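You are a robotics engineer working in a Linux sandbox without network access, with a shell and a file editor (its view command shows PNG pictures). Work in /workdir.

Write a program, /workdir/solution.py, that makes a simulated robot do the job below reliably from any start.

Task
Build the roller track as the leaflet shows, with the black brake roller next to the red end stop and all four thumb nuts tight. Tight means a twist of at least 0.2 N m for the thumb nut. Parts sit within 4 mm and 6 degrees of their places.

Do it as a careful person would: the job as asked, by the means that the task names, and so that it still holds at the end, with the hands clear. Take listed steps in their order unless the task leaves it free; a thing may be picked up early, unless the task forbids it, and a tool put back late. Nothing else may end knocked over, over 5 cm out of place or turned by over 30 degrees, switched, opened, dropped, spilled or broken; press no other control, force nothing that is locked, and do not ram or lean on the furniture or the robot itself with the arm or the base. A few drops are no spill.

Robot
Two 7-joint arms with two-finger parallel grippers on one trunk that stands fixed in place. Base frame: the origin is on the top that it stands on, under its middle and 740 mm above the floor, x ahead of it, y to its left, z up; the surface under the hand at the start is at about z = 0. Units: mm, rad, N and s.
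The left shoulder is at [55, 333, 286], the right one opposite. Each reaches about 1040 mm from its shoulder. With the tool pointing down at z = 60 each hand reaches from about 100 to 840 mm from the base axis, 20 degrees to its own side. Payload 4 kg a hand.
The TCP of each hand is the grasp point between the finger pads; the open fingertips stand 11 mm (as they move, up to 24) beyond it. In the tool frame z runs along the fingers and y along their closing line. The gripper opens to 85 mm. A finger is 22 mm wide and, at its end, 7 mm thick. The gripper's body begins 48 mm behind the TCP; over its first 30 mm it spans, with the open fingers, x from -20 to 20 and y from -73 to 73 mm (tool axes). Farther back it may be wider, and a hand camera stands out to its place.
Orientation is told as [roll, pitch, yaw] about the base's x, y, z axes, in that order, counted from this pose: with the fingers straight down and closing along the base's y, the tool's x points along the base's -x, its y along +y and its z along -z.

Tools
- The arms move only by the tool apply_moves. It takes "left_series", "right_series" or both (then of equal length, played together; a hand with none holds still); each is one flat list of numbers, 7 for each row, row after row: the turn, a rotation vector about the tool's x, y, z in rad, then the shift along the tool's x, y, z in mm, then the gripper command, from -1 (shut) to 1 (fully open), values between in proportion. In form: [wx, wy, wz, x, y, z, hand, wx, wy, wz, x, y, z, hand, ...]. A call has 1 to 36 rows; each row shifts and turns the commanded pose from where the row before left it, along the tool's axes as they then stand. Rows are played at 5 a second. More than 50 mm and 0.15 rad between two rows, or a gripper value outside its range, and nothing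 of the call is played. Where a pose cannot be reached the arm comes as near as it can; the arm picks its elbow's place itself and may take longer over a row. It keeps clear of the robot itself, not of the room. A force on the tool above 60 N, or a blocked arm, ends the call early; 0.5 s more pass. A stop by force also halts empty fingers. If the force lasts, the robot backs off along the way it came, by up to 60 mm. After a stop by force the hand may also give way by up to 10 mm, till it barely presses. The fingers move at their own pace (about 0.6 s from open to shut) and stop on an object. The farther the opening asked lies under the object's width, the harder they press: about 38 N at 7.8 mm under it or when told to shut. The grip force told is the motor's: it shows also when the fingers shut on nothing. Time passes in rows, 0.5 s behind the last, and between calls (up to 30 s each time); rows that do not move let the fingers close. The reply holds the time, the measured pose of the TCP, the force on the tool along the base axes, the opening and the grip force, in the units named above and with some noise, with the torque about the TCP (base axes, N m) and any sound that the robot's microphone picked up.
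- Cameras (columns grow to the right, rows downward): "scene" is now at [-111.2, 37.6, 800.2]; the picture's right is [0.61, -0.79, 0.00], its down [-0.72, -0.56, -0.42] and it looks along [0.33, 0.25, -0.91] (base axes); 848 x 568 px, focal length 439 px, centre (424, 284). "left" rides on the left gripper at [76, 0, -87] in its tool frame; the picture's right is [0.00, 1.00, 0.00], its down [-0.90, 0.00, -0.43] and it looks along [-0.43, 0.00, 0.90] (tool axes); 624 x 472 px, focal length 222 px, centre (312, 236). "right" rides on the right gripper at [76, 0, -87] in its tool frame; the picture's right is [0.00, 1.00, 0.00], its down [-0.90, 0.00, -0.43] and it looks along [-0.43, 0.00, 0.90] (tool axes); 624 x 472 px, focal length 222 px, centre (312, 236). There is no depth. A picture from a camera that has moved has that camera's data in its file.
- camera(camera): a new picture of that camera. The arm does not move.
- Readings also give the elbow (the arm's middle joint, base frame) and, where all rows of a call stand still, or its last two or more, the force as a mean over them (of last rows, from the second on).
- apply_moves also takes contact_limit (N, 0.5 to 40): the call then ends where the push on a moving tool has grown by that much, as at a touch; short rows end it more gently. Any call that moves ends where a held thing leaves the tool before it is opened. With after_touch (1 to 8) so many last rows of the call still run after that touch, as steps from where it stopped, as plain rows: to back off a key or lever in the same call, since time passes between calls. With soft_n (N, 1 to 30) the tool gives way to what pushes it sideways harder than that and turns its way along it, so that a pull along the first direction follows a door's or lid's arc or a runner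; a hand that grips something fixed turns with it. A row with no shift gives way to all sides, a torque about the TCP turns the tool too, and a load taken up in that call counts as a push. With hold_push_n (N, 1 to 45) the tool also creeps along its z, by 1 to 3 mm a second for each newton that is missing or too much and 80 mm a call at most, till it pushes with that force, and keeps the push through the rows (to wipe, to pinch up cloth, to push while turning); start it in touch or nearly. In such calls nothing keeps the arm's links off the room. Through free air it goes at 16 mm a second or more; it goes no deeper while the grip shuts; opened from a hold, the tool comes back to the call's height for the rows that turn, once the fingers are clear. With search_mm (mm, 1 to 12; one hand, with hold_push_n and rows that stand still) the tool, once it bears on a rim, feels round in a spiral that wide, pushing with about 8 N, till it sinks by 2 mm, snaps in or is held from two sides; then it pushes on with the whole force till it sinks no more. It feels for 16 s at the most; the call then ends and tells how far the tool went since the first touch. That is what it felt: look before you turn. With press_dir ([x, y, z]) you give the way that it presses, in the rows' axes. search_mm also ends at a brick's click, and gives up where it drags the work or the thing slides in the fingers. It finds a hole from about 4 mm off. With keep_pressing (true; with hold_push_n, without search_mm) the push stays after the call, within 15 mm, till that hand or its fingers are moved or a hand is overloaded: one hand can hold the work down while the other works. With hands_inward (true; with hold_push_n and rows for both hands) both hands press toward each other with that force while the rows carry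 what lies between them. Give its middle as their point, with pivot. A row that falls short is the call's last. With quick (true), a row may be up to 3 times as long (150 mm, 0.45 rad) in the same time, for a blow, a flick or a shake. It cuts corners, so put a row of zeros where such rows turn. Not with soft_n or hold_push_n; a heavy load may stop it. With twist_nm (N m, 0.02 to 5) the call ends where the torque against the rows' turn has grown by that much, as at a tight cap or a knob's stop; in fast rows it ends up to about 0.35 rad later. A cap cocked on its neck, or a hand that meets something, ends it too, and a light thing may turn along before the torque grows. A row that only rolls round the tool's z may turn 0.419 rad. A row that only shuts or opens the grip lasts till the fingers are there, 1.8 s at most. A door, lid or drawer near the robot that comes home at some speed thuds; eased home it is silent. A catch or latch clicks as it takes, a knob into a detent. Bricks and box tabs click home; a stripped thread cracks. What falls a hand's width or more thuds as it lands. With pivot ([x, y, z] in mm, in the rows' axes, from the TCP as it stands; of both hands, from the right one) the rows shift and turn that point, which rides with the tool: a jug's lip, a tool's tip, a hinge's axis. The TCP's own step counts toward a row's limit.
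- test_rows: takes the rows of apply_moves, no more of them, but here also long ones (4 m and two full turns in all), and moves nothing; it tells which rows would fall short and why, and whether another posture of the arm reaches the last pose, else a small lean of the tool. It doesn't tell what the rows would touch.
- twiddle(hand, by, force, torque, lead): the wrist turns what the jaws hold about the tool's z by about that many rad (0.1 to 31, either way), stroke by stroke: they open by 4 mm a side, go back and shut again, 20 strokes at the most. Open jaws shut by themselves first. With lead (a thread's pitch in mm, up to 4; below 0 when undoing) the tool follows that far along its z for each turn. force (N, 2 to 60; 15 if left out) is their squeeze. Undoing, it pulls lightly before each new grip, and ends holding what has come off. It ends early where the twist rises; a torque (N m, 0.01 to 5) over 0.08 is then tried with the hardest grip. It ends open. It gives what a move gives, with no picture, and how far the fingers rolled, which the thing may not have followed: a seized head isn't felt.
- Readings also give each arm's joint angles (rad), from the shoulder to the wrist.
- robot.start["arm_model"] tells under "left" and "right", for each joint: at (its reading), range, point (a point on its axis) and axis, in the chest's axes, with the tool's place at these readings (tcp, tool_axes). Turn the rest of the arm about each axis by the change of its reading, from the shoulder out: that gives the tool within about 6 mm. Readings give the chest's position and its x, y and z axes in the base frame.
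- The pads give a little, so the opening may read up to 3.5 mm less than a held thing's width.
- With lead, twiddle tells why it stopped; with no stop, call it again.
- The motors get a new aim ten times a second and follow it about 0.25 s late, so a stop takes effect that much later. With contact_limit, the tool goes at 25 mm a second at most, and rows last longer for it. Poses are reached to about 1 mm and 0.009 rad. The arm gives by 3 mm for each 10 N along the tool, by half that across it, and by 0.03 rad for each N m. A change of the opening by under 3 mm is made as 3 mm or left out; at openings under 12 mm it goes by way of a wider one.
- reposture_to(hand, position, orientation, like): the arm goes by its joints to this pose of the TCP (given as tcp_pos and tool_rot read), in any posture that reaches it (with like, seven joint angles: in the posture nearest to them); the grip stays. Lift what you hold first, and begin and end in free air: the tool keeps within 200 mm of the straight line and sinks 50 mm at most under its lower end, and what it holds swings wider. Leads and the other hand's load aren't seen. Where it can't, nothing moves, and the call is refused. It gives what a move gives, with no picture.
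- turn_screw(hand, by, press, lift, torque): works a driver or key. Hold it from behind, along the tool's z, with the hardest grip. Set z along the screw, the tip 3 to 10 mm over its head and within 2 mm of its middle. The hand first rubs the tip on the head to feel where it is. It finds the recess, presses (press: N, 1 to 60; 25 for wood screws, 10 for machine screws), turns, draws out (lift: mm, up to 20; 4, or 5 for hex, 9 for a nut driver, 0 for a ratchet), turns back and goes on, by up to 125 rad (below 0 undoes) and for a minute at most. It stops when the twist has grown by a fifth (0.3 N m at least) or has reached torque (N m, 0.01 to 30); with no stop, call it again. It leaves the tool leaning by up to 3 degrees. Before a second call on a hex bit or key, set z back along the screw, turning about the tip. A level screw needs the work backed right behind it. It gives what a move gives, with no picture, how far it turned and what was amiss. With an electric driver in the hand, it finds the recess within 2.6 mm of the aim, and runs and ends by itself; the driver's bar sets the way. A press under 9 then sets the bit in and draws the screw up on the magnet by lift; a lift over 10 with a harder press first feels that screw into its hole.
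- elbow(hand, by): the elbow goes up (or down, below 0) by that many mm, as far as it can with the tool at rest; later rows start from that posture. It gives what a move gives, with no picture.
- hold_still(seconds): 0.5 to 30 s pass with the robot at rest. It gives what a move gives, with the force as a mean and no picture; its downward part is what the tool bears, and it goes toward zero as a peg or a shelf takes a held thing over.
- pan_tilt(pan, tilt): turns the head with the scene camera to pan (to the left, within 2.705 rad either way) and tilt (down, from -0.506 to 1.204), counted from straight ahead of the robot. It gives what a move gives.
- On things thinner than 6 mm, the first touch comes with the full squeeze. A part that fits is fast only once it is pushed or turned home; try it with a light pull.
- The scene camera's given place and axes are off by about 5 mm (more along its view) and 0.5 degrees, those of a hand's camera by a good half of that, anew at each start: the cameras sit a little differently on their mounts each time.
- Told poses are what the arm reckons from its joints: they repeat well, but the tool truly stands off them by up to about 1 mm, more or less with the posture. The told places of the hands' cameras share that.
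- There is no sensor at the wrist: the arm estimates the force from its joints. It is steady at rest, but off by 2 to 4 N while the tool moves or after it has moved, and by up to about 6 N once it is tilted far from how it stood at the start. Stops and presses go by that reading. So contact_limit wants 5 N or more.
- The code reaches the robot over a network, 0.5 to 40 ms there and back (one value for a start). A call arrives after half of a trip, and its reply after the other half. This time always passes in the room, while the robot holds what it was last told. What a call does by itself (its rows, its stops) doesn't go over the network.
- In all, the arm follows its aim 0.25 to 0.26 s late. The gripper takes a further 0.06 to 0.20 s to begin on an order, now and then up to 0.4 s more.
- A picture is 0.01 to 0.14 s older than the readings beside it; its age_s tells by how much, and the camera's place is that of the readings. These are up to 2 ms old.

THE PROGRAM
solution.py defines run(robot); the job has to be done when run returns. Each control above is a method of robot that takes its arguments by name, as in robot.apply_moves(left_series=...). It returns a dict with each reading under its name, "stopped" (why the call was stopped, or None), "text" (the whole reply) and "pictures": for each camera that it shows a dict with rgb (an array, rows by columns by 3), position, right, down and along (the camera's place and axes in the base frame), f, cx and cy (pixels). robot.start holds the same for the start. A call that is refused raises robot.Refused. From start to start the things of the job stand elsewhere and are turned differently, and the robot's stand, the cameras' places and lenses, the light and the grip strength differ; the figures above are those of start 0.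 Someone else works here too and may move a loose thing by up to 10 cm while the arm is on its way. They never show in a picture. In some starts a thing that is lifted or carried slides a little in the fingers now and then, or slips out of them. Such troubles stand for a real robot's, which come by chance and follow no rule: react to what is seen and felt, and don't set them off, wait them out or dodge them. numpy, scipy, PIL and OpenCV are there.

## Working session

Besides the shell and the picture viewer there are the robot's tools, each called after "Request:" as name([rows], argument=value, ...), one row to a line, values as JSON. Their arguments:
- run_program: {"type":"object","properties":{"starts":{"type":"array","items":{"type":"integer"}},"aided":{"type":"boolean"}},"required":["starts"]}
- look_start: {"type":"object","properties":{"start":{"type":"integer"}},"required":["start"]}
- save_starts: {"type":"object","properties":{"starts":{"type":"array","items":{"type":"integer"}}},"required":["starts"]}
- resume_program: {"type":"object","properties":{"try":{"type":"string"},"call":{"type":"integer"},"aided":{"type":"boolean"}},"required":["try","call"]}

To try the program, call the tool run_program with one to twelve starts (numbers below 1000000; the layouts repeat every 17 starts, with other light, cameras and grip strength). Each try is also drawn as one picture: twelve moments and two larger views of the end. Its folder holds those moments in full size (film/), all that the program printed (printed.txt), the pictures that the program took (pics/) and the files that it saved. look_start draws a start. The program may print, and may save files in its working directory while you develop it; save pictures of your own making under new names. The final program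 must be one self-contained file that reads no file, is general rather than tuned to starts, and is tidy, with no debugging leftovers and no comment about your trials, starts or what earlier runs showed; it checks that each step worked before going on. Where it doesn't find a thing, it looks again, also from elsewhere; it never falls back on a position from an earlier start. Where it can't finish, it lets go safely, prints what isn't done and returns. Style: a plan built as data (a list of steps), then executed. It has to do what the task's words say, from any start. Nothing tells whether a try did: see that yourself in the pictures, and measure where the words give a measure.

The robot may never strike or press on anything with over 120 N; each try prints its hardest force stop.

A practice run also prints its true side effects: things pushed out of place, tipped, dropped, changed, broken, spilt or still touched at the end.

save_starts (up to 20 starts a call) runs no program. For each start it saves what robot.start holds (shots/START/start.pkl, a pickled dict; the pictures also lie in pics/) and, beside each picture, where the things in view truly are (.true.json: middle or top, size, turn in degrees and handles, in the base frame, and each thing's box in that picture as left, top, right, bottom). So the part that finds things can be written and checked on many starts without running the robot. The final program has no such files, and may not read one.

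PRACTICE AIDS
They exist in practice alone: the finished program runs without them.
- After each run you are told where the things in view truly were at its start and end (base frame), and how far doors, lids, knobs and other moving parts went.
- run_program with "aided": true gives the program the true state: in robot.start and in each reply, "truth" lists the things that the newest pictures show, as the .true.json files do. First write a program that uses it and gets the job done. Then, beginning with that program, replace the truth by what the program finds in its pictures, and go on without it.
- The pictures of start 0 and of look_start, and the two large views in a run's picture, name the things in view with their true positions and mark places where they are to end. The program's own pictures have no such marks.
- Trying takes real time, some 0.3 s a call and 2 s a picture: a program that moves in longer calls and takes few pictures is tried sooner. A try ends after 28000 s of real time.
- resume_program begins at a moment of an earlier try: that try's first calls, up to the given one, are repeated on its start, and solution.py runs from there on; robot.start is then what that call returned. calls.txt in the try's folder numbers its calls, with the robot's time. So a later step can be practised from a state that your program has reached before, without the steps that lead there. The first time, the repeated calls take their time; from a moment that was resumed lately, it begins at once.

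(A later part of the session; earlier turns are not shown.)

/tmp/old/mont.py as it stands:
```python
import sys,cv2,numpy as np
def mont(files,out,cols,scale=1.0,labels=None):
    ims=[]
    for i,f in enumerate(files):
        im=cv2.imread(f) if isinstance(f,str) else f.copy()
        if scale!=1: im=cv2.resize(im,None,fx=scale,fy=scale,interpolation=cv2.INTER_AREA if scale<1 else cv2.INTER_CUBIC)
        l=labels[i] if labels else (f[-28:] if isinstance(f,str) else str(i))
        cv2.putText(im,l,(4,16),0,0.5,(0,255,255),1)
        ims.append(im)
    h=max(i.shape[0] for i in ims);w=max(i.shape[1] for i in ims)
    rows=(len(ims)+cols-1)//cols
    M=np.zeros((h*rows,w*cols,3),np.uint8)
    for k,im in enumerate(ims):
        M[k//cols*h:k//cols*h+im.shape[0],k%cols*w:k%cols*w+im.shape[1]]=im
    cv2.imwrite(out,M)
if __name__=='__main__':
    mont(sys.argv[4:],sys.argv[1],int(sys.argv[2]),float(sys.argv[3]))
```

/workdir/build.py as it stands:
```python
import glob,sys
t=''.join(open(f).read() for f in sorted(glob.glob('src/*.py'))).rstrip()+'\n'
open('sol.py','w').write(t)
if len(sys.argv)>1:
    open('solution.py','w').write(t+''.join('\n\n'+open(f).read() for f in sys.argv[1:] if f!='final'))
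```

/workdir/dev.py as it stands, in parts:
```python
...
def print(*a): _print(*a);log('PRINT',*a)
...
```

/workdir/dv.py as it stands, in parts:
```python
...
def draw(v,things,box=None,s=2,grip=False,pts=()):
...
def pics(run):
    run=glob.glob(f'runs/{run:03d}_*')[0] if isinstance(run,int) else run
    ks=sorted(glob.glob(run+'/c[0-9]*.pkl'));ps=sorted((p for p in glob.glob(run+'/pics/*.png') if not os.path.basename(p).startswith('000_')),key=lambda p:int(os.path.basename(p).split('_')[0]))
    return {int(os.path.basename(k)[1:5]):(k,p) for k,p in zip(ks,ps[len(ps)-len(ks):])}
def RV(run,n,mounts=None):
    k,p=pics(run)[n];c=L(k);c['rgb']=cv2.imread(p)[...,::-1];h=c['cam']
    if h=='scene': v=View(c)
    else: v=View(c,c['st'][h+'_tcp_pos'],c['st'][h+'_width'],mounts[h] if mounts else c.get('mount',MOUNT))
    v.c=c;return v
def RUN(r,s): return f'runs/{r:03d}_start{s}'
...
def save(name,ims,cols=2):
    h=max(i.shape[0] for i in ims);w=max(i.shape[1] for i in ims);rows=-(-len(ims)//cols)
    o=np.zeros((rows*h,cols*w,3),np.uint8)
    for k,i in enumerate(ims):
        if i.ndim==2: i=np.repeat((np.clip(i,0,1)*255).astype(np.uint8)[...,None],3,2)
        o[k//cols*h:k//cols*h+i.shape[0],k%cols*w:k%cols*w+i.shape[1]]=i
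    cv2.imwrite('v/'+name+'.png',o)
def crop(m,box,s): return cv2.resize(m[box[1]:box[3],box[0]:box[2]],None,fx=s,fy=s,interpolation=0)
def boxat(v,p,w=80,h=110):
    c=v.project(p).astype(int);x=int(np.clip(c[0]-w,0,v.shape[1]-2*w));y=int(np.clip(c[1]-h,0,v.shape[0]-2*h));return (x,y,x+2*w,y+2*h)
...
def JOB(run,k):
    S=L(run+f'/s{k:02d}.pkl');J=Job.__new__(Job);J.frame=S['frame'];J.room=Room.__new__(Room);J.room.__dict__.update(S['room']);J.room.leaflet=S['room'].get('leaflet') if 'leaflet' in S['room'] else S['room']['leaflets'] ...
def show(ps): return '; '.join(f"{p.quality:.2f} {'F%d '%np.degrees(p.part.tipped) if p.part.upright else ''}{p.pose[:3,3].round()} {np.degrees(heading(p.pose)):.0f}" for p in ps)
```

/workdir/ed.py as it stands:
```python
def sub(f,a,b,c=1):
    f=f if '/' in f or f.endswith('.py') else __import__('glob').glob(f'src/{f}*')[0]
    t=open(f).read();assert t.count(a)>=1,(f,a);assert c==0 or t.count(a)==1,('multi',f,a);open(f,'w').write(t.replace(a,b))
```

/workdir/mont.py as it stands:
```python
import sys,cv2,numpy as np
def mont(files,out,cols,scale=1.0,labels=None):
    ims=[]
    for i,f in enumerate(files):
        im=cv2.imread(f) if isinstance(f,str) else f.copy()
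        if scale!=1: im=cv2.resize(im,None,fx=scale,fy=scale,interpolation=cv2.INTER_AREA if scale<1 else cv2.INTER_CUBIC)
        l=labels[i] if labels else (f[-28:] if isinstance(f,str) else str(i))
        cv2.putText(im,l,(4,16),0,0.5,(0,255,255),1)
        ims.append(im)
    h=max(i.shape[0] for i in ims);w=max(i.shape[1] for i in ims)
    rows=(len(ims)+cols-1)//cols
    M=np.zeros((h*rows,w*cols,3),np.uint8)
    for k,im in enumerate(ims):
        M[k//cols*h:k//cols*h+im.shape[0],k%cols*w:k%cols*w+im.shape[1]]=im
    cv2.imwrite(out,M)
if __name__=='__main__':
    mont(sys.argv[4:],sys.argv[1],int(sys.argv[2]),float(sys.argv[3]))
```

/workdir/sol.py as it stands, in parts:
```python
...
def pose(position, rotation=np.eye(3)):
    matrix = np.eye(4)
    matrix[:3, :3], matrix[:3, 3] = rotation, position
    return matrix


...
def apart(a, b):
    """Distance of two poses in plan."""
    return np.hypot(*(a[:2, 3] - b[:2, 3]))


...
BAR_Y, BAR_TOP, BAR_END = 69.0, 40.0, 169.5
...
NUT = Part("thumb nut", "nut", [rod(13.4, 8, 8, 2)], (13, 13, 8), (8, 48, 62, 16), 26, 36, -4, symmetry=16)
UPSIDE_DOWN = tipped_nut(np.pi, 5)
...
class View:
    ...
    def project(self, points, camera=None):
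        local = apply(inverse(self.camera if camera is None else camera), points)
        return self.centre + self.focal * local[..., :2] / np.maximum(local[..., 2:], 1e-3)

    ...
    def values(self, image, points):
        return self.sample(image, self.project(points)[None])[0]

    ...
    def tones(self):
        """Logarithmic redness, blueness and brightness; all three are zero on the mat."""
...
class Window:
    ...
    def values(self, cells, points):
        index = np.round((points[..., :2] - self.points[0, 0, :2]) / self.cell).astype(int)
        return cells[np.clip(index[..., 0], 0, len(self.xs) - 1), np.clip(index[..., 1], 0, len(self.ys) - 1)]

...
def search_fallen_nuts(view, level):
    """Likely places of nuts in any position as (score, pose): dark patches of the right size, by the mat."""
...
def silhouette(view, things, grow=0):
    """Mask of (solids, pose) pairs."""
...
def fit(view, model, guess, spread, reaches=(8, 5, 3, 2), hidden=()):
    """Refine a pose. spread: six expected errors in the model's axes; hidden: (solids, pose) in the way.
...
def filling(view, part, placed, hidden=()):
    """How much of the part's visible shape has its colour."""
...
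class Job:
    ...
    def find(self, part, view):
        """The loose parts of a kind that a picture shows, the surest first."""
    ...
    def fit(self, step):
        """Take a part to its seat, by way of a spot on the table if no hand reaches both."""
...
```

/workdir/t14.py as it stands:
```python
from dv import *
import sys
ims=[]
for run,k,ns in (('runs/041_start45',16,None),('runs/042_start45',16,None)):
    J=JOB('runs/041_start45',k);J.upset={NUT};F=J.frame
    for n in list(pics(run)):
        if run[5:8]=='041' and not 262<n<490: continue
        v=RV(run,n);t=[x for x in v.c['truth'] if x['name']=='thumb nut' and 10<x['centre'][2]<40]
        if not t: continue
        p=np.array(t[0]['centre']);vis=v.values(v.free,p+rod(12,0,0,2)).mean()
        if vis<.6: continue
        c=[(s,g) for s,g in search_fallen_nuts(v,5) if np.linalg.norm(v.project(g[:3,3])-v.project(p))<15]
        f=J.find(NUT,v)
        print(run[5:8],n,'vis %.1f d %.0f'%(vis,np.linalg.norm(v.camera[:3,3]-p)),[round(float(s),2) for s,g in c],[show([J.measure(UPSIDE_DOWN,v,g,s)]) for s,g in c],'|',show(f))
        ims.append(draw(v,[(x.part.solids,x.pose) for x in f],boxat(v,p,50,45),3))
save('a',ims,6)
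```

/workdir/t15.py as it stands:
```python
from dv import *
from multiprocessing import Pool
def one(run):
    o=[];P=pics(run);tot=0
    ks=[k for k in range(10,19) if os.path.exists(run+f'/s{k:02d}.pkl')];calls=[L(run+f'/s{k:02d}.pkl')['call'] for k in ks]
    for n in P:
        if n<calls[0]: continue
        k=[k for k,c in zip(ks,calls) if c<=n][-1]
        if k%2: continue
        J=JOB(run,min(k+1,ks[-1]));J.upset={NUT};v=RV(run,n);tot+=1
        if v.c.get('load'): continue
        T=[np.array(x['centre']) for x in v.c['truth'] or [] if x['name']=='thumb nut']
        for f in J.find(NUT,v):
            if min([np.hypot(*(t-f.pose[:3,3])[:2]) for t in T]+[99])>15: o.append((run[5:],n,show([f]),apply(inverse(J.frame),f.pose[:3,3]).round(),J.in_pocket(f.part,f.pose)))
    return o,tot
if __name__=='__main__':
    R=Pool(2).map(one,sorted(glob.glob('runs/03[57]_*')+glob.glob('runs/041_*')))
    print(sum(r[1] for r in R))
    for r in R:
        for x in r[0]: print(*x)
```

```bash
cd /workdir; f=runs/049_start45/log.txt; grep "==\|PRINT\|find thumb nut 0\|choose\|test" $f | cut -c1-200 | sed -n 1,130p
```

```text
== 10 fit thumb nut 1 call 1 t=0 cpu=0
   find thumb nut 0.83 [  61.5 -101.5    7.9    0.3    0. ] err [-1.5 -0.5 -0.1] .
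   choose  left -1.01 [  61.5 -101.5    7.9  157.8   -0. ] lean -0.2 off -4 relay False sweep False
   find thumb nut 0.82 [  70.8 -208.     8.    -0.3    0. ] err [-0.2  0.  -0. ]; 0.76 [  63.1 -101.5    8.     0.1    0. ] err [ 0.1 -0.5  0. ] .
   choose  left -0.99 [  63.1 -101.5    8.   157.6   -0. ] lean -0.2 off -4 relay False sweep False
PRINT DROP (-135, -55) [(array([-221.,  -30.,   15.]), 99)]
PRINT fit thumb nut 1: dropped
   find thumb nut 0.64 FALLEN180 [198.2 287.7   5.   -0.    0. ] err [ 0.2  0.7 -3. ] .
   test left hand would fall short: row 2, 3, 4, 10, 11 (row 2: joint 4 at its end (1 is at the shoulder); short by 4.0 mm and 0.07 rad; another posture of the arm reaches the last pose)
   test left hand would fall short: row 2, 3, 4, 10, 11, 12, 13, 14 (row 2: joint 4 at its end (1 is at the shoulder); short by 4.0 mm and 0.07 rad; another posture of the arm reaches the last pose)
   test left hand would fall short: row 2, 3, 4, 10, 11, 12, 13 (row 2: joint 4 at its end (1 is at the shoulder); short by 4.0 mm and 0.07 rad; another posture of the arm reaches the last pose)
   test left hand would fall short: row 2, 3, 4, 9, 10, 11, 12, 13 (row 2: joint 4 at its end (1 is at the shoulder); short by 4.0 mm and 0.07 rad; another posture of the arm reaches the last pose)
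   test left hand would fall short: row 2, 3, 4, 9, 10, 11, 12, 13, 14 (row 2: joint 4 at its end (1 is at the shoulder); short by 4.0 mm and 0.07 rad; another posture of the arm reaches the last pose
   test left hand would fall short: row 2, 3, 4, 10, 11, 12 (row 2: joint 4 at its end (1 is at the shoulder); short by 4.0 mm and 0.07 rad; another posture of the arm reaches the last pose)
   test left hand would fall short: row 2, 3, 4 (row 2: joint 4 at its end (1 is at the shoulder); short by 4.0 mm and 0.07 rad; another posture of the arm reaches the last pose)
   test left hand would fall short: row 2, 3, 4, 9, 10, 11, 12 (row 2: joint 4 at its end (1 is at the shoulder); short by 4.0 mm and 0.07 rad; another posture of the arm reaches the last pose)
   test left hand would fall short: row 2, 3, 4 (row 2: joint 4 at its end (1 is at the shoulder); short by 4.0 mm and 0.07 rad; another posture of the arm reaches the last pose)
   test left hand would fall short: row 2, 3, 4, 9, 10, 11, 12, 13 (row 2: joint 4 at its end (1 is at the shoulder); short by 4.0 mm and 0.07 rad; another posture of the arm reaches the last pose)
   test right hand would fall short: row 15, 16, 17, 18, 19 (row 15: the arm would meet the other arm; short by 10.0 mm and 0.105 rad; another posture of the arm reaches the last pose)
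   test left hand would fall short: row 10, 11, 12 (row 10: joint 4 at its end (1 is at the shoulder); short by 2.0 mm and 0.175 rad; another posture of the arm reaches the last pose)
   test left hand would fall short: row 11, 12 (row 11: joint 4 at its end (1 is at the shoulder); short by 11.0 mm and 0.192 rad; another posture of the arm reaches the last pose)
   test left hand would fall short: row 11, 12, 13, 14, 15 (row 11: joint 4 at its end (1 is at the shoulder); short by 14.0 mm and 0.367 rad; another posture of the arm reaches the last pose)
   test left hand would fall short: row 11, 12, 13, 14 (row 11: joint 4 at its end (1 is at the shoulder); short by 17.0 mm and 0.367 rad; another posture of the arm reaches the last pose)
   test left hand would fall short: row 10, 11, 12, 13, 14 (row 10: joint 4 at its end (1 is at the shoulder); short by 36.0 mm and 0.349 rad; another posture of the arm reaches the last pose)
   test left hand would fall short: row 10, 11, 12, 13, 14, 15 (row 10: joint 4 at its end (1 is at the shoulder); short by 2.0 mm and 0.192 rad; another posture of the arm reaches the last pose)
   test left hand would fall short: row 11, 12, 13 (row 11: joint 4 at its end (1 is at the shoulder); short by 9.0 mm and 0.209 rad; another posture of the arm reaches the last pose)
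   choose  FALLEN180 left 4.10 [198.2 287.7   5.   45.    0. ] lean 0.7 off 12 relay True sweep False
   find thumb nut 0.73 FALLEN180 [199.4 287.6   5.3  -2.   -0. ] err [ 1.4  0.6 -2.7] .
   test left hand would fall short: row 6, 7 (row 6: joint 4 at its end (1 is at the shoulder); short by 28.0 mm and 0.401 rad; another posture of the arm reaches the last pose)
   test left hand would fall short: row 6, 7, 8, 9 (row 6: joint 4 at its end (1 is at the shoulder); short by 16.0 mm and 0.297 rad; another posture of the arm reaches the last pose)
   test left hand would fall short: row 6, 7, 8, 9 (row 6: joint 4 at its end (1 is at the shoulder); short by 19.0 mm and 0.297 rad; another posture of the arm reaches the last pose)
   test left hand would fall short: row 5, 6, 7, 8, 9 (row 5: joint 4 at its end (1 is at the shoulder); short by 25.0 mm and 0.314 rad; another posture of the arm reaches the last pose)
   test left hand would fall short: row 6, 7, 8, 9, 10, 11 (row 6: joint 4 at its end (1 is at the shoulder); short by 19.0 mm and 0.349 rad; another posture of the arm reaches the last pose)
   test left hand would fall short: row 6, 7, 8, 9, 10, 11 (row 6: joint 4 at its end (1 is at the shoulder); short by 18.0 mm and 0.401 rad; another posture of the arm reaches the last pose)
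   test left hand would fall short: row 6, 7, 8, 9, 10 (row 6: joint 4 at its end (1 is at the shoulder); short by 11.0 mm and 0.384 rad; another posture of the arm reaches the last pose)
   test left hand would fall short: row 5, 6, 7, 8, 9, 10 (row 5: joint 4 at its end (1 is at the shoulder); short by 2.0 mm and 0.122 rad; another posture of the arm reaches the last pose)
   test left hand would fall short: row 6, 7, 8 (row 6: joint 4 at its end (1 is at the shoulder); short by 14.0 mm and 0.332 rad; another posture of the arm reaches the last pose)
   test left hand would fall short: row 5, 6, 7, 8 (row 5: joint 4 at its end (1 is at the shoulder); short by 3.0 mm and 0.14 rad; another posture of the arm reaches the last pose)
   choose  FALLEN180 left 4.07 [199.4 287.6   5.3  43.   -0. ] lean 0.7 off 12 relay True sweep False
   find thumb nut 0.75 FALLEN90 [251.  439.5  13.4 123.   -0. ] err [-1.   1.5  0.4] .
   test left hand would fall short: row 7, 8, 9 (row 7: joint 4 at its end (1 is at the shoulder); short by 9.0 mm and 0.367 rad; another posture of the arm reaches the last pose)
   test left hand would fall short: row 7 (row 7: joint 4 at its end (1 is at the shoulder); short by 2.0 mm and 0.07 rad; another posture of the arm reaches the last pose)
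   test left hand would fall short: row 7, 8, 9, 10 (row 7: joint 4 at its end (1 is at the shoulder); short by 10.0 mm and 0.332 rad; another posture of the arm reaches the last pose)
   choose  FALLEN90 left 0.47 [251.  439.5  13.4 123.   -0. ] lean 0.7 off 12 relay True sweep False
   find thumb nut 0.70 FALLEN90 [250.3 440.3  13.3 117.8  -0. ] err [-1.7  2.3  0.3] .
   choose  FALLEN90 left -0.02 [250.3 440.3  13.3 117.8  -0. ] lean 0.7 off 12 relay True sweep False
   find thumb nut 0.78 [159.  571.8   8.   -0.2   0. ] err [ 0.  -0.2 -0. ] .
   choose  left -1.33 [ 159.   571.8    8.  -157.7   -0. ] lean -0.2 off -4 relay False sweep False
   find thumb nut 0.87 [158.7 571.9   8.1   0.1   0. ] err [-0.3 -0.1  0.1] .
   choose  left -1.62 [ 158.7  571.9    8.1 -157.4   -0. ] lean -0.2 off -4 relay False sweep False
PRINT   -> True 97 calls; near frame []
== 12 fit thumb nut 2 call 98 t=295.1 cpu=8
   find thumb nut 0.65 [ 158.  -233.9    8.     0.    -0. ] err [1.  0.1 0. ]; 0.63 FALLEN90 [  74.3 -206.2   13.3 -150.4   -0. ] err [3.3 1.8 5.3]; 0.59 FALLEN90 [ 187.4 -287.6   13.3 -137.9   -0. ] 
   choose  left -0.61 [ 158.  -233.9    8.  -135.     0. ] lean -0.2 off -4 relay False sweep False
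   find thumb nut 0.87 [ 157.8 -235.     7.7   -0.5    0. ] err [ 0.8 -1.  -0.3]; 0.86 [ 185.4 -290.5    7.8   -0.1    0. ] err [ 0.4 -0.5 -0.2]; 0.74 [  71.2 -208.1    7.8   -0.1    0. ] err [ 0.2 -0
   choose  left -1.33 [ 157.8 -235.     7.7 -135.5   -0. ] lean -0.2 off -4 relay False sweep False
PRINT DROP (-158, 48) [(array([-181.,   45.,   16.]), 141)]
PRINT fit thumb nut 2: dropped
   find thumb nut 0.62 FALLEN90 [340.3 248.3  15.2 164.5 -27.1] err [ 3.3 -5.7  7.2] .
   choose  FALLEN90 right -3.08 [340.3 248.3  15.2 164.5 -27.1] lean -0.2 off -3 relay False sweep True
   find thumb nut 0.56 FALLEN180 [337.7 253.7   5.3  14.1  -0. ] err [ 0.7 -0.3 -2.7] .
   choose  FALLEN180 right -4.12 [337.7 253.7   5.3  14.1  -0. ] lean -0.2 off -19 relay False sweep True
   find thumb nut 0.86 [ 185.4 -290.5    7.8   -0.1    0. ] err [ 0.4 -0.5 -0.2]; 0.74 [  71.2 -208.1    7.8   -0.1    0. ] err [ 0.2 -0.1 -0.2] .
   choose  left -0.02 [ 185.4 -290.5    7.8 -157.6   -0. ] lean -0.2 off -4 relay False sweep False
   find thumb nut 0.87 [ 185.4 -289.7    8.     0.2    0. ] err [ 0.4  0.3 -0. ]; 0.72 [  71.3 -207.6    8.     0.1    0. ] err [ 0.3  0.4 -0. ] .
   choose  left -1.20 [ 185.4 -289.7    8.  -157.3   -0. ] lean -0.2 off -4 relay False sweep False
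PRINT   -> True 58 calls; near frame [(array([-233.,   41.,    8.]), 180)]
== 14 fit thumb nut 3 call 156 t=379.9 cpu=16
   find thumb nut 0.72 [  71.3 -207.6    8.     0.1    0. ] err [ 0.3  0.4 -0. ] .
   choose  left -0.66 [  71.3 -207.6    8.  -134.9   -0. ] lean -0.4 off -7 relay False sweep False
   find thumb nut 0.88 [  70.8 -207.8    7.9    0.4    0. ] err [-0.2  0.2 -0.1] .
   choose  left -1.45 [  70.8 -207.8    7.9 -134.6   -0. ] lean -0.4 off -7 relay False sweep False
PRINT DROP (134, -80) [(array([-233.,   41.,    8.]), 180)]
PRINT fit thumb nut 3: dropped
   find thumb nut 0.59 FALLEN90 [  81.2  -79.3   13.3 -141.3    0. ] err [3.2 2.7 5.3] .
   choose none
   find thumb nut 0.48 FALLEN90 [ 95.7 -67.6  13.3  65.3   0. ] err [17.7 14.4  5.3] .
   choose none
   find thumb nut 0.77 [ 79.5 -81.4   8.    0.1   0. ] err [1.5 0.6 0. ] .
   choose  left -1.25 [ 79.5 -81.4   8.  157.6  -0. ] lean -0.2 off -4 relay False sweep False
   find thumb nut 0.87 [ 78.1 -81.2   8.    0.1   0. ] err [0.1 0.8 0. ] .
   choose  left -1.69 [ 78.1 -81.2   8.  157.6  -0. ] lean -0.2 off -4 relay False sweep False
PRINT   -> True 42 calls; near frame [(array([-233.,   41.,    8.]), 180)]
== 16 fit thumb nut 4 call 198 t=424.8 cpu=23
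   choose  FALLEN180 left -2.78 [257.4 226.   13.  -90.1   0. ] lean -0.0 off 2 relay False sweep True
   choose  FALLEN180 left -1.95 [305.4 225.9  13.  -90.1   0. ] lean 0.0 off 2 relay False sweep True
   choose none
   choose  FALLEN180 left -2.80 [257.  -84.   13.  -90.1   0. ] lean -0.0 off -15 relay False sweep True
   choose  FALLEN180 left -2.95 [305.  -84.1  13.  -90.1   0. ] lean -0.0 off -15 relay False sweep True
   choose  FALLEN180 left -2.95 [353.  -84.1  13.  -90.1   0. ] lean 0.0 off -15 relay False sweep True
PRINT fit thumb nut 4: no thumb nut found within reach
   choose  FALLEN180 left -2.78 [257.4 226.   13.  -90.1   0. ] lean -0.0 off 2 relay False sweep True
   choose  FALLEN180 left -1.95 [305.4 225.9  13.  -90.1   0. ] lean 0.0 off 2 relay False sweep True
   choose none
   choose  FALLEN180 left -2.80 [257.  -84.   13.  -90.1   0. ] lean -0.0 off -15 relay False sweep True
   choose  FALLEN180 left -2.94 [305.  -84.1  13.  -90.1   0. ] lean -0.0 off -15 relay False sweep True
   choose  FALLEN180 left -2.95 [353.  -84.1  13.  -90.1   0. ] lean 0.0 off -15 relay False sweep True
PRINT fit thumb nut 4: no thumb nut found within reach
   find thumb nut 0.53 FALLEN90 [345.7 297.2  13.3  88.   -0. ] err [-0.3 -6.8  5.3] .
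   choose  FALLEN90 left 6.29 [345.7 297.2  13.3  88.   -0. ] lean 0.7 off 12 relay True sweep False
   choose  FALLEN180 left -2.88 [257.4 226.   13.  -90.1   0. ] lean -0.0 off 2 relay False sweep True
   choose  FALLEN180 left -1.95 [305.4 225.9  13.  -90.1   0. ] lean 0.0 off 2 relay False sweep True
   choose none
   choose  FALLEN180 left -2.80 [257.  -84.   13.  -90.1   0. ] lean -0.0 off -15 relay False sweep True
   choose  FALLEN180 left -2.94 [305.  -84.1  13.  -90.1   0. ] lean -0.0 off -15 relay False sweep True
   choose  FALLEN180 left -2.95 [353.  -84.1  13.  -90.1   0. ] lean 0.0 off -15 relay False sweep True
PRINT fit thumb nut 4: no thumb nut found within reach
   find thumb nut 0.47 FALLEN90 [343.2 301.4  13.3  93.4   0. ] err [-2.8 -2.6  5.3] .
   choose  FALLEN90 left 6.24 [343.2 301.4  13.3  93.4   0. ] lean 0.7 off 12 relay True sweep False
   find thumb nut 0.52 FALLEN90 [346.  297.2  13.3  88.7  -0. ] err [ 0.  -6.8  5.3] .
   choose  FALLEN90 left 6.31 [346.  297.2  13.3  88.7  -0. ] lean 0.7 off 12 relay True sweep False
   choose  FALLEN180 left -2.88 [257.4 226.   13.  -90.1   0. ] lean -0.0 off 2 relay False sweep True
   choose  FALLEN180 left -1.95 [305.4 225.9  13.  -90.1   0. ] lean 0.0 off 2 relay False sweep True
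   choose none
   choose  FALLEN180 left -2.79 [257.  -84.   13.  -90.1   0. ] lean -0.0 off -15 relay False sweep True
   choose  FALLEN180 left -2.95 [305.  -84.1  13.  -90.1   0. ] lean -0.0 off -15 relay False sweep True
   choose  FALLEN180 left -2.95 [353.  -84.1  13.  -90.1   0. ] lean 0.0 off -15 relay False sweep True
PRINT fit thumb nut 4: no thumb nut found within reach
   choose  FALLEN180 left -2.78 [257.4 226.   13.  -90.1   0. ] lean -0.0 off 2 relay False sweep True
   choose  FALLEN180 left -1.95 [305.4 225.9  13.  -90.1   0. ] lean 0.0 off 2 relay False sweep True
   choose none
   choose  FALLEN180 left -2.80 [257.  -84.   13.  -90.1   0. ] lean -0.0 off -15 relay False sweep True
   choose  FALLEN180 left -2.95 [305.  -84.1  13.  -90.1   0. ] lean -0.0 off -15 relay False sweep True
   choose  FALLEN180 left -2.95 [353.  -84.1  13.  -90.1   0. ] lean 0.0 off -15 relay False sweep True
PRINT fit thumb nut 4: no thumb nut found within reach
   find thumb nut 0.47 FALLEN90 [344.  297.3  13.3  53.6   0. ] err [-2.  -6.7  5.3] .
   choose  FALLEN90 left 6.14 [344.  297.3  13.3  53.6   0. ] lean 0.7 off 12 relay True sweep False
   choose  FALLEN180 left -2.78 [257.4 226.   13.  -90.1   0. ] lean -0.0 off 2 relay False sweep True
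   choose  FALLEN180 left -1.95 [305.4 225.9  13.  -90.1   0. ] lean 0.0 off 2 relay False sweep True
   choose none
```

```bash
cd /workdir; cat > _t.py <<'E'
from dv import *
run=RUN(49,45);J=JOB(run,16);J.upset={NUT};P=np.array([346,304,8.])
ims=[];k=0
for n in pics(run):
    if n<115 or n>420: continue
    v=RV(run,n)
    q=v.project(P);d=np.linalg.norm(v.camera[:3,3]-P)
    if d>420 or not(10<q[0]<v.shape[1]-10 and 10<q[1]<v.shape[0]-10) or v.values(v.free,P[None])[0]<.9: continue
    if n>260 and d>200: continue
    pl=[(round(float(s),2),apart(p,pose(P)).round()) for s,p in search_fallen_nuts(v,5) if apart(p,pose(P))<30]
    f=J.find(NUT,v)
    print(k,n,d.round(),v.camera[:3,3].round(),pl,show([p for k in v.found for p in v.found[k] if apart(p.pose,pose(P))<30]));k+=1
    b=boxat(v,P,50,50);ims+=[crop(v.rgb[...,::-1].astype(np.uint8),b,2),crop(v.dark,b,2)]
save('a',ims[:36],6)
E
python3 _t.py
```

```text
0 115 248.0 [391. 139. 188.] [] 0.04 F90 [347. 323.  13.] 91
1 118 275.0 [391. 139. 223.] [] 
2 122 186.0 [304. 300. 189.] [] 
3 124 234.0 [409. 300. 233.] [] 
4 135 206.0 [305. 361. 202.] [] 
5 155 257.0 [373. 124. 190.] [] 
6 203 371.0 [361. 524. 305.] [] 
7 209 301.0 [331. 443. 274.] [] 
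8 215 387.0 [392. 580. 274.] [] 
9 223 376.0 [330.  38. 273.] [] 
10 234 223.0 [309. 208. 207.] [] 
11 245 230.0 [305. 208. 213.] [] 
```

View /workdir/v/a.png

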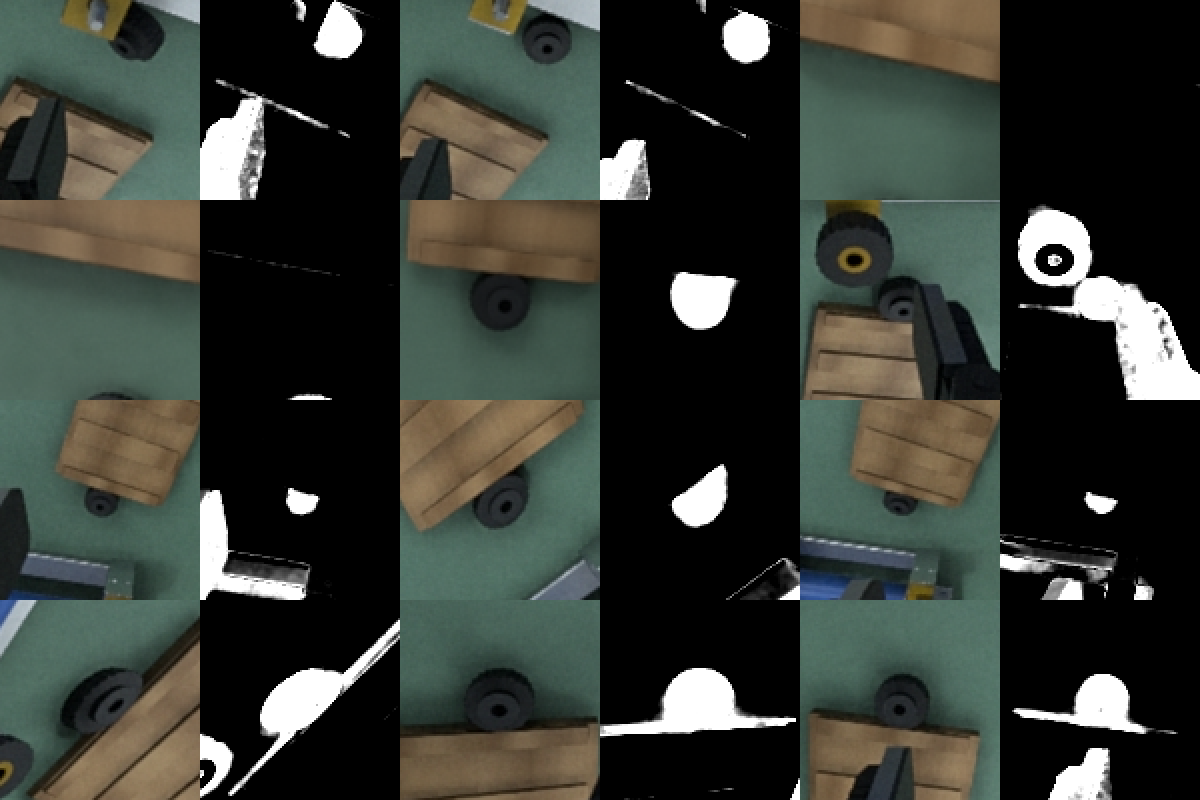

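```bash
cd /workdir; python3 - <<'E'
from ed import sub
sub('30','''    brass, places = view.brass * (1 - cv2.erode(view.yellow, np.ones((5, 5)))), []
    for dark in (view.dark, view.black, view.black * (view.tones[2] < -0.8)):
        patches = (np.maximum(dark, brass) * view.free > 0.5).astype(np.uint8)
        patches = cv2.morphologyEx(patches, cv2.MORPH_OPEN, np.ones((3, 3)))
        _, _, stats, centres = cv2.connectedComponentsWithStats(patches)
''','''    brass, places = view.brass * (1 - cv2.erode(view.yellow, np.ones((5, 5)))), []
    brush = cv2.getStructuringElement(cv2.MORPH_ELLIPSE, [int(7 * view.focal / view.camera[2, 3]) | 1] * 2)
    for core, dark in product((brass, 0), (view.dark, view.black, view.black * (view.tones[2] < -0.8))):
        patches = (np.maximum(dark, core) * view.free > 0.5).astype(np.uint8)
        _, _, stats, centres = cv2.connectedComponentsWithStats(cv2.morphologyEx(patches, cv2.MORPH_OPEN, brush))
''')
sub('60','(BAR_END + 45) - behind','(BAR_END + 30) - behind')
E
python3 build.py; python3 _t.py; python3 t14.py | cut -c1-200 | tail -42; python3 t15.py
```

```text
0 115 248.0 [391. 139. 188.] [] 
1 118 275.0 [391. 139. 223.] [] 
2 122 186.0 [304. 300. 189.] [] 
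3 124 234.0 [409. 300. 233.] [] 
4 135 206.0 [305. 361. 202.] [(0.66, np.float64(1.0))] 0.37 F90 [345. 306.  13.] 131; 0.32 F180 [346. 304.   5.] 13
5 155 257.0 [373. 124. 190.] [(0.29, np.float64(5.0))] 
6 203 371.0 [361. 524. 305.] [(0.63, np.float64(3.0))] 0.33 F90 [346. 309.  13.] 113; 0.00 F180 [345. 303.   5.] -8
7 209 301.0 [331. 443. 274.] [(0.63, np.float64(2.0))] 0.48 F90 [345. 307.  13.] 64; 0.00 F180 [346. 303.   5.] -12
8 215 387.0 [392. 580. 274.] [(0.61, np.float64(5.0))] 0.26 F90 [346. 313.  13.] 43; 0.00 F180 [345. 303.   5.] -3
9 223 376.0 [330.  38. 273.] [(0.56, np.float64(5.0))] 0.53 F90 [346. 297.  13.] 84; 0.41 F180 [346. 305.   5.] -6
10 234 223.0 [309. 208. 207.] [(0.61, np.float64(3.0))] 0.32 F90 [345. 300.  13.] 48; 0.38 F180 [347. 305.   5.] -18
11 245 230.0 [305. 208. 213.] [(0.62, np.float64(2.0))] 0.35 F90 [344. 301.  13.] 44; 0.23 F180 [346. 305.   5.] -4
041 263 vis 1.0 d 248 [] [] | 
041 355 vis 1.0 d 202 [0.55] ['0.19 F180 [ 337. -101.   45.] 2'] | 
041 440 vis 1.0 d 321 [0.66] ['0.50 F180 [348. -95.  15.] -1'] | 0.50 F90 [348. -95.  15.] -49
041 448 vis 1.0 d 376 [0.8] ['0.37 F180 [346. -90.   5.] -4'] | 0.49 F90 [349. -96.  15.] -10
041 453 vis 1.0 d 664 [0.81, 0.73] ['0.49 F180 [349. -79.   5.] -0', '0.31 F180 [349. -92.  13.] -1'] | 
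041 461 vis 0.6 d 324 [0.18] ['0.32 F180 [350. -95.  15.] -6'] | 
041 462 vis 1.0 d 909 [0.74, 0.13] ['0.49 F180 [353. -94.   5.] -0', '0.00 F180 [371. -67.   5.] 10'] | 0.49 F180 [353. -94.   5.] -0
041 468 vis 1.0 d 322 [0.64] ['0.53 F180 [339. -84.  45.] -5'] | 0.53 F90 [347. -95.  15.] -6; 0.53 F180 [339. -84.  45.] -5
041 472 vis 1.0 d 598 [] [] | 
041 476 vis 1.0 d 377 [0.79] ['0.41 F180 [346. -90.   5.] -1'] | 0.56 F90 [349. -97.  15.] 51
041 478 vis 1.0 d 726 [0.0] ['0.05 F180 [339. -57.  14.] 1'] | 
041 481 vis 1.0 d 665 [0.67, 0.58] ['0.32 F180 [351. -68.   5.] 1', '0.17 F180 [ 345. -156.   44.] 2'] | 
042 3 vis 1.0 d 199 [0.8] ['0.68 F180 [348. -95.  15.] 3'] | 0.68 F90 [348. -95.  16.] 174
042 6 vis 0.7 d 145 [] [] | 
042 10 vis 0.9 d 137 [0.64] ['0.53 F180 [ 347. -101.   16.] -4'] | 0.53 F180 [ 347. -101.   16.] -4
042 12 vis 1.0 d 140 [0.77] ['0.41 F180 [ 347. -102.   15.] -1'] | 0.50 F90 [ 345. -103.   17.] 4
042 14 vis 1.0 d 208 [0.78] ['0.64 F180 [ 348. -101.   16.] -2'] | 0.68 F90 [ 347. -101.   15.] 164
607
041_start45 496 0.55 F90 [337. -81.  53.] -52 [152.  32.  53.] False
041_start45 552 0.51 F90 [337. -81.  53.] 68 [152.  32.  53.] False
041_start45 580 0.53 F90 [337. -82.  53.] -11 [152.  32.  53.] False
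```

```bash
cd /workdir; cat > _t2.py <<'E'
from dv import *
run=RUN(49,45);J=JOB(run,16);J.upset={NUT};P=np.array([346,304,5.])
ims=[]
for n in (135,209,223,234,245):
    v=RV(run,n);part=UPSIDE_DOWN
    placed,share=fit(v,part.model,pose(P),[10,6,.5,.001,.001,.4],(10,6,3,2))
    shape=silhouette(v,[(part.solids,placed)])
    print(n,placed[:3,3],round(share,2),round(filling(v,part,placed),2),(shape*v.dark).sum()/shape.sum(),(shape*v.brass).sum()/shape.sum())
    b=boxat(v,P,33,33);ims+=[draw(v,[(part.solids,placed)],b,4),crop(v.dark,b,4),crop(v.brass,b,4)]
save('a',ims,3)
E
python3 _t2.py
```

```text
135 [345.84 303.92   5.03] 0.6 0.72 0.8682805 0.0492348
209 [345.5  303.29   5.01] 0.51 0.35 0.7569473 0.13636127
223 [346.46 305.12   5.09] 0.6 0.92 0.9496633 0.0073738196
234 [346.57 304.79   5.04] 0.37 0.97 0.9823374 0.00416401
245 [346.2  304.84   5.07] 0.54 0.92 0.9460962 0.008412051
```

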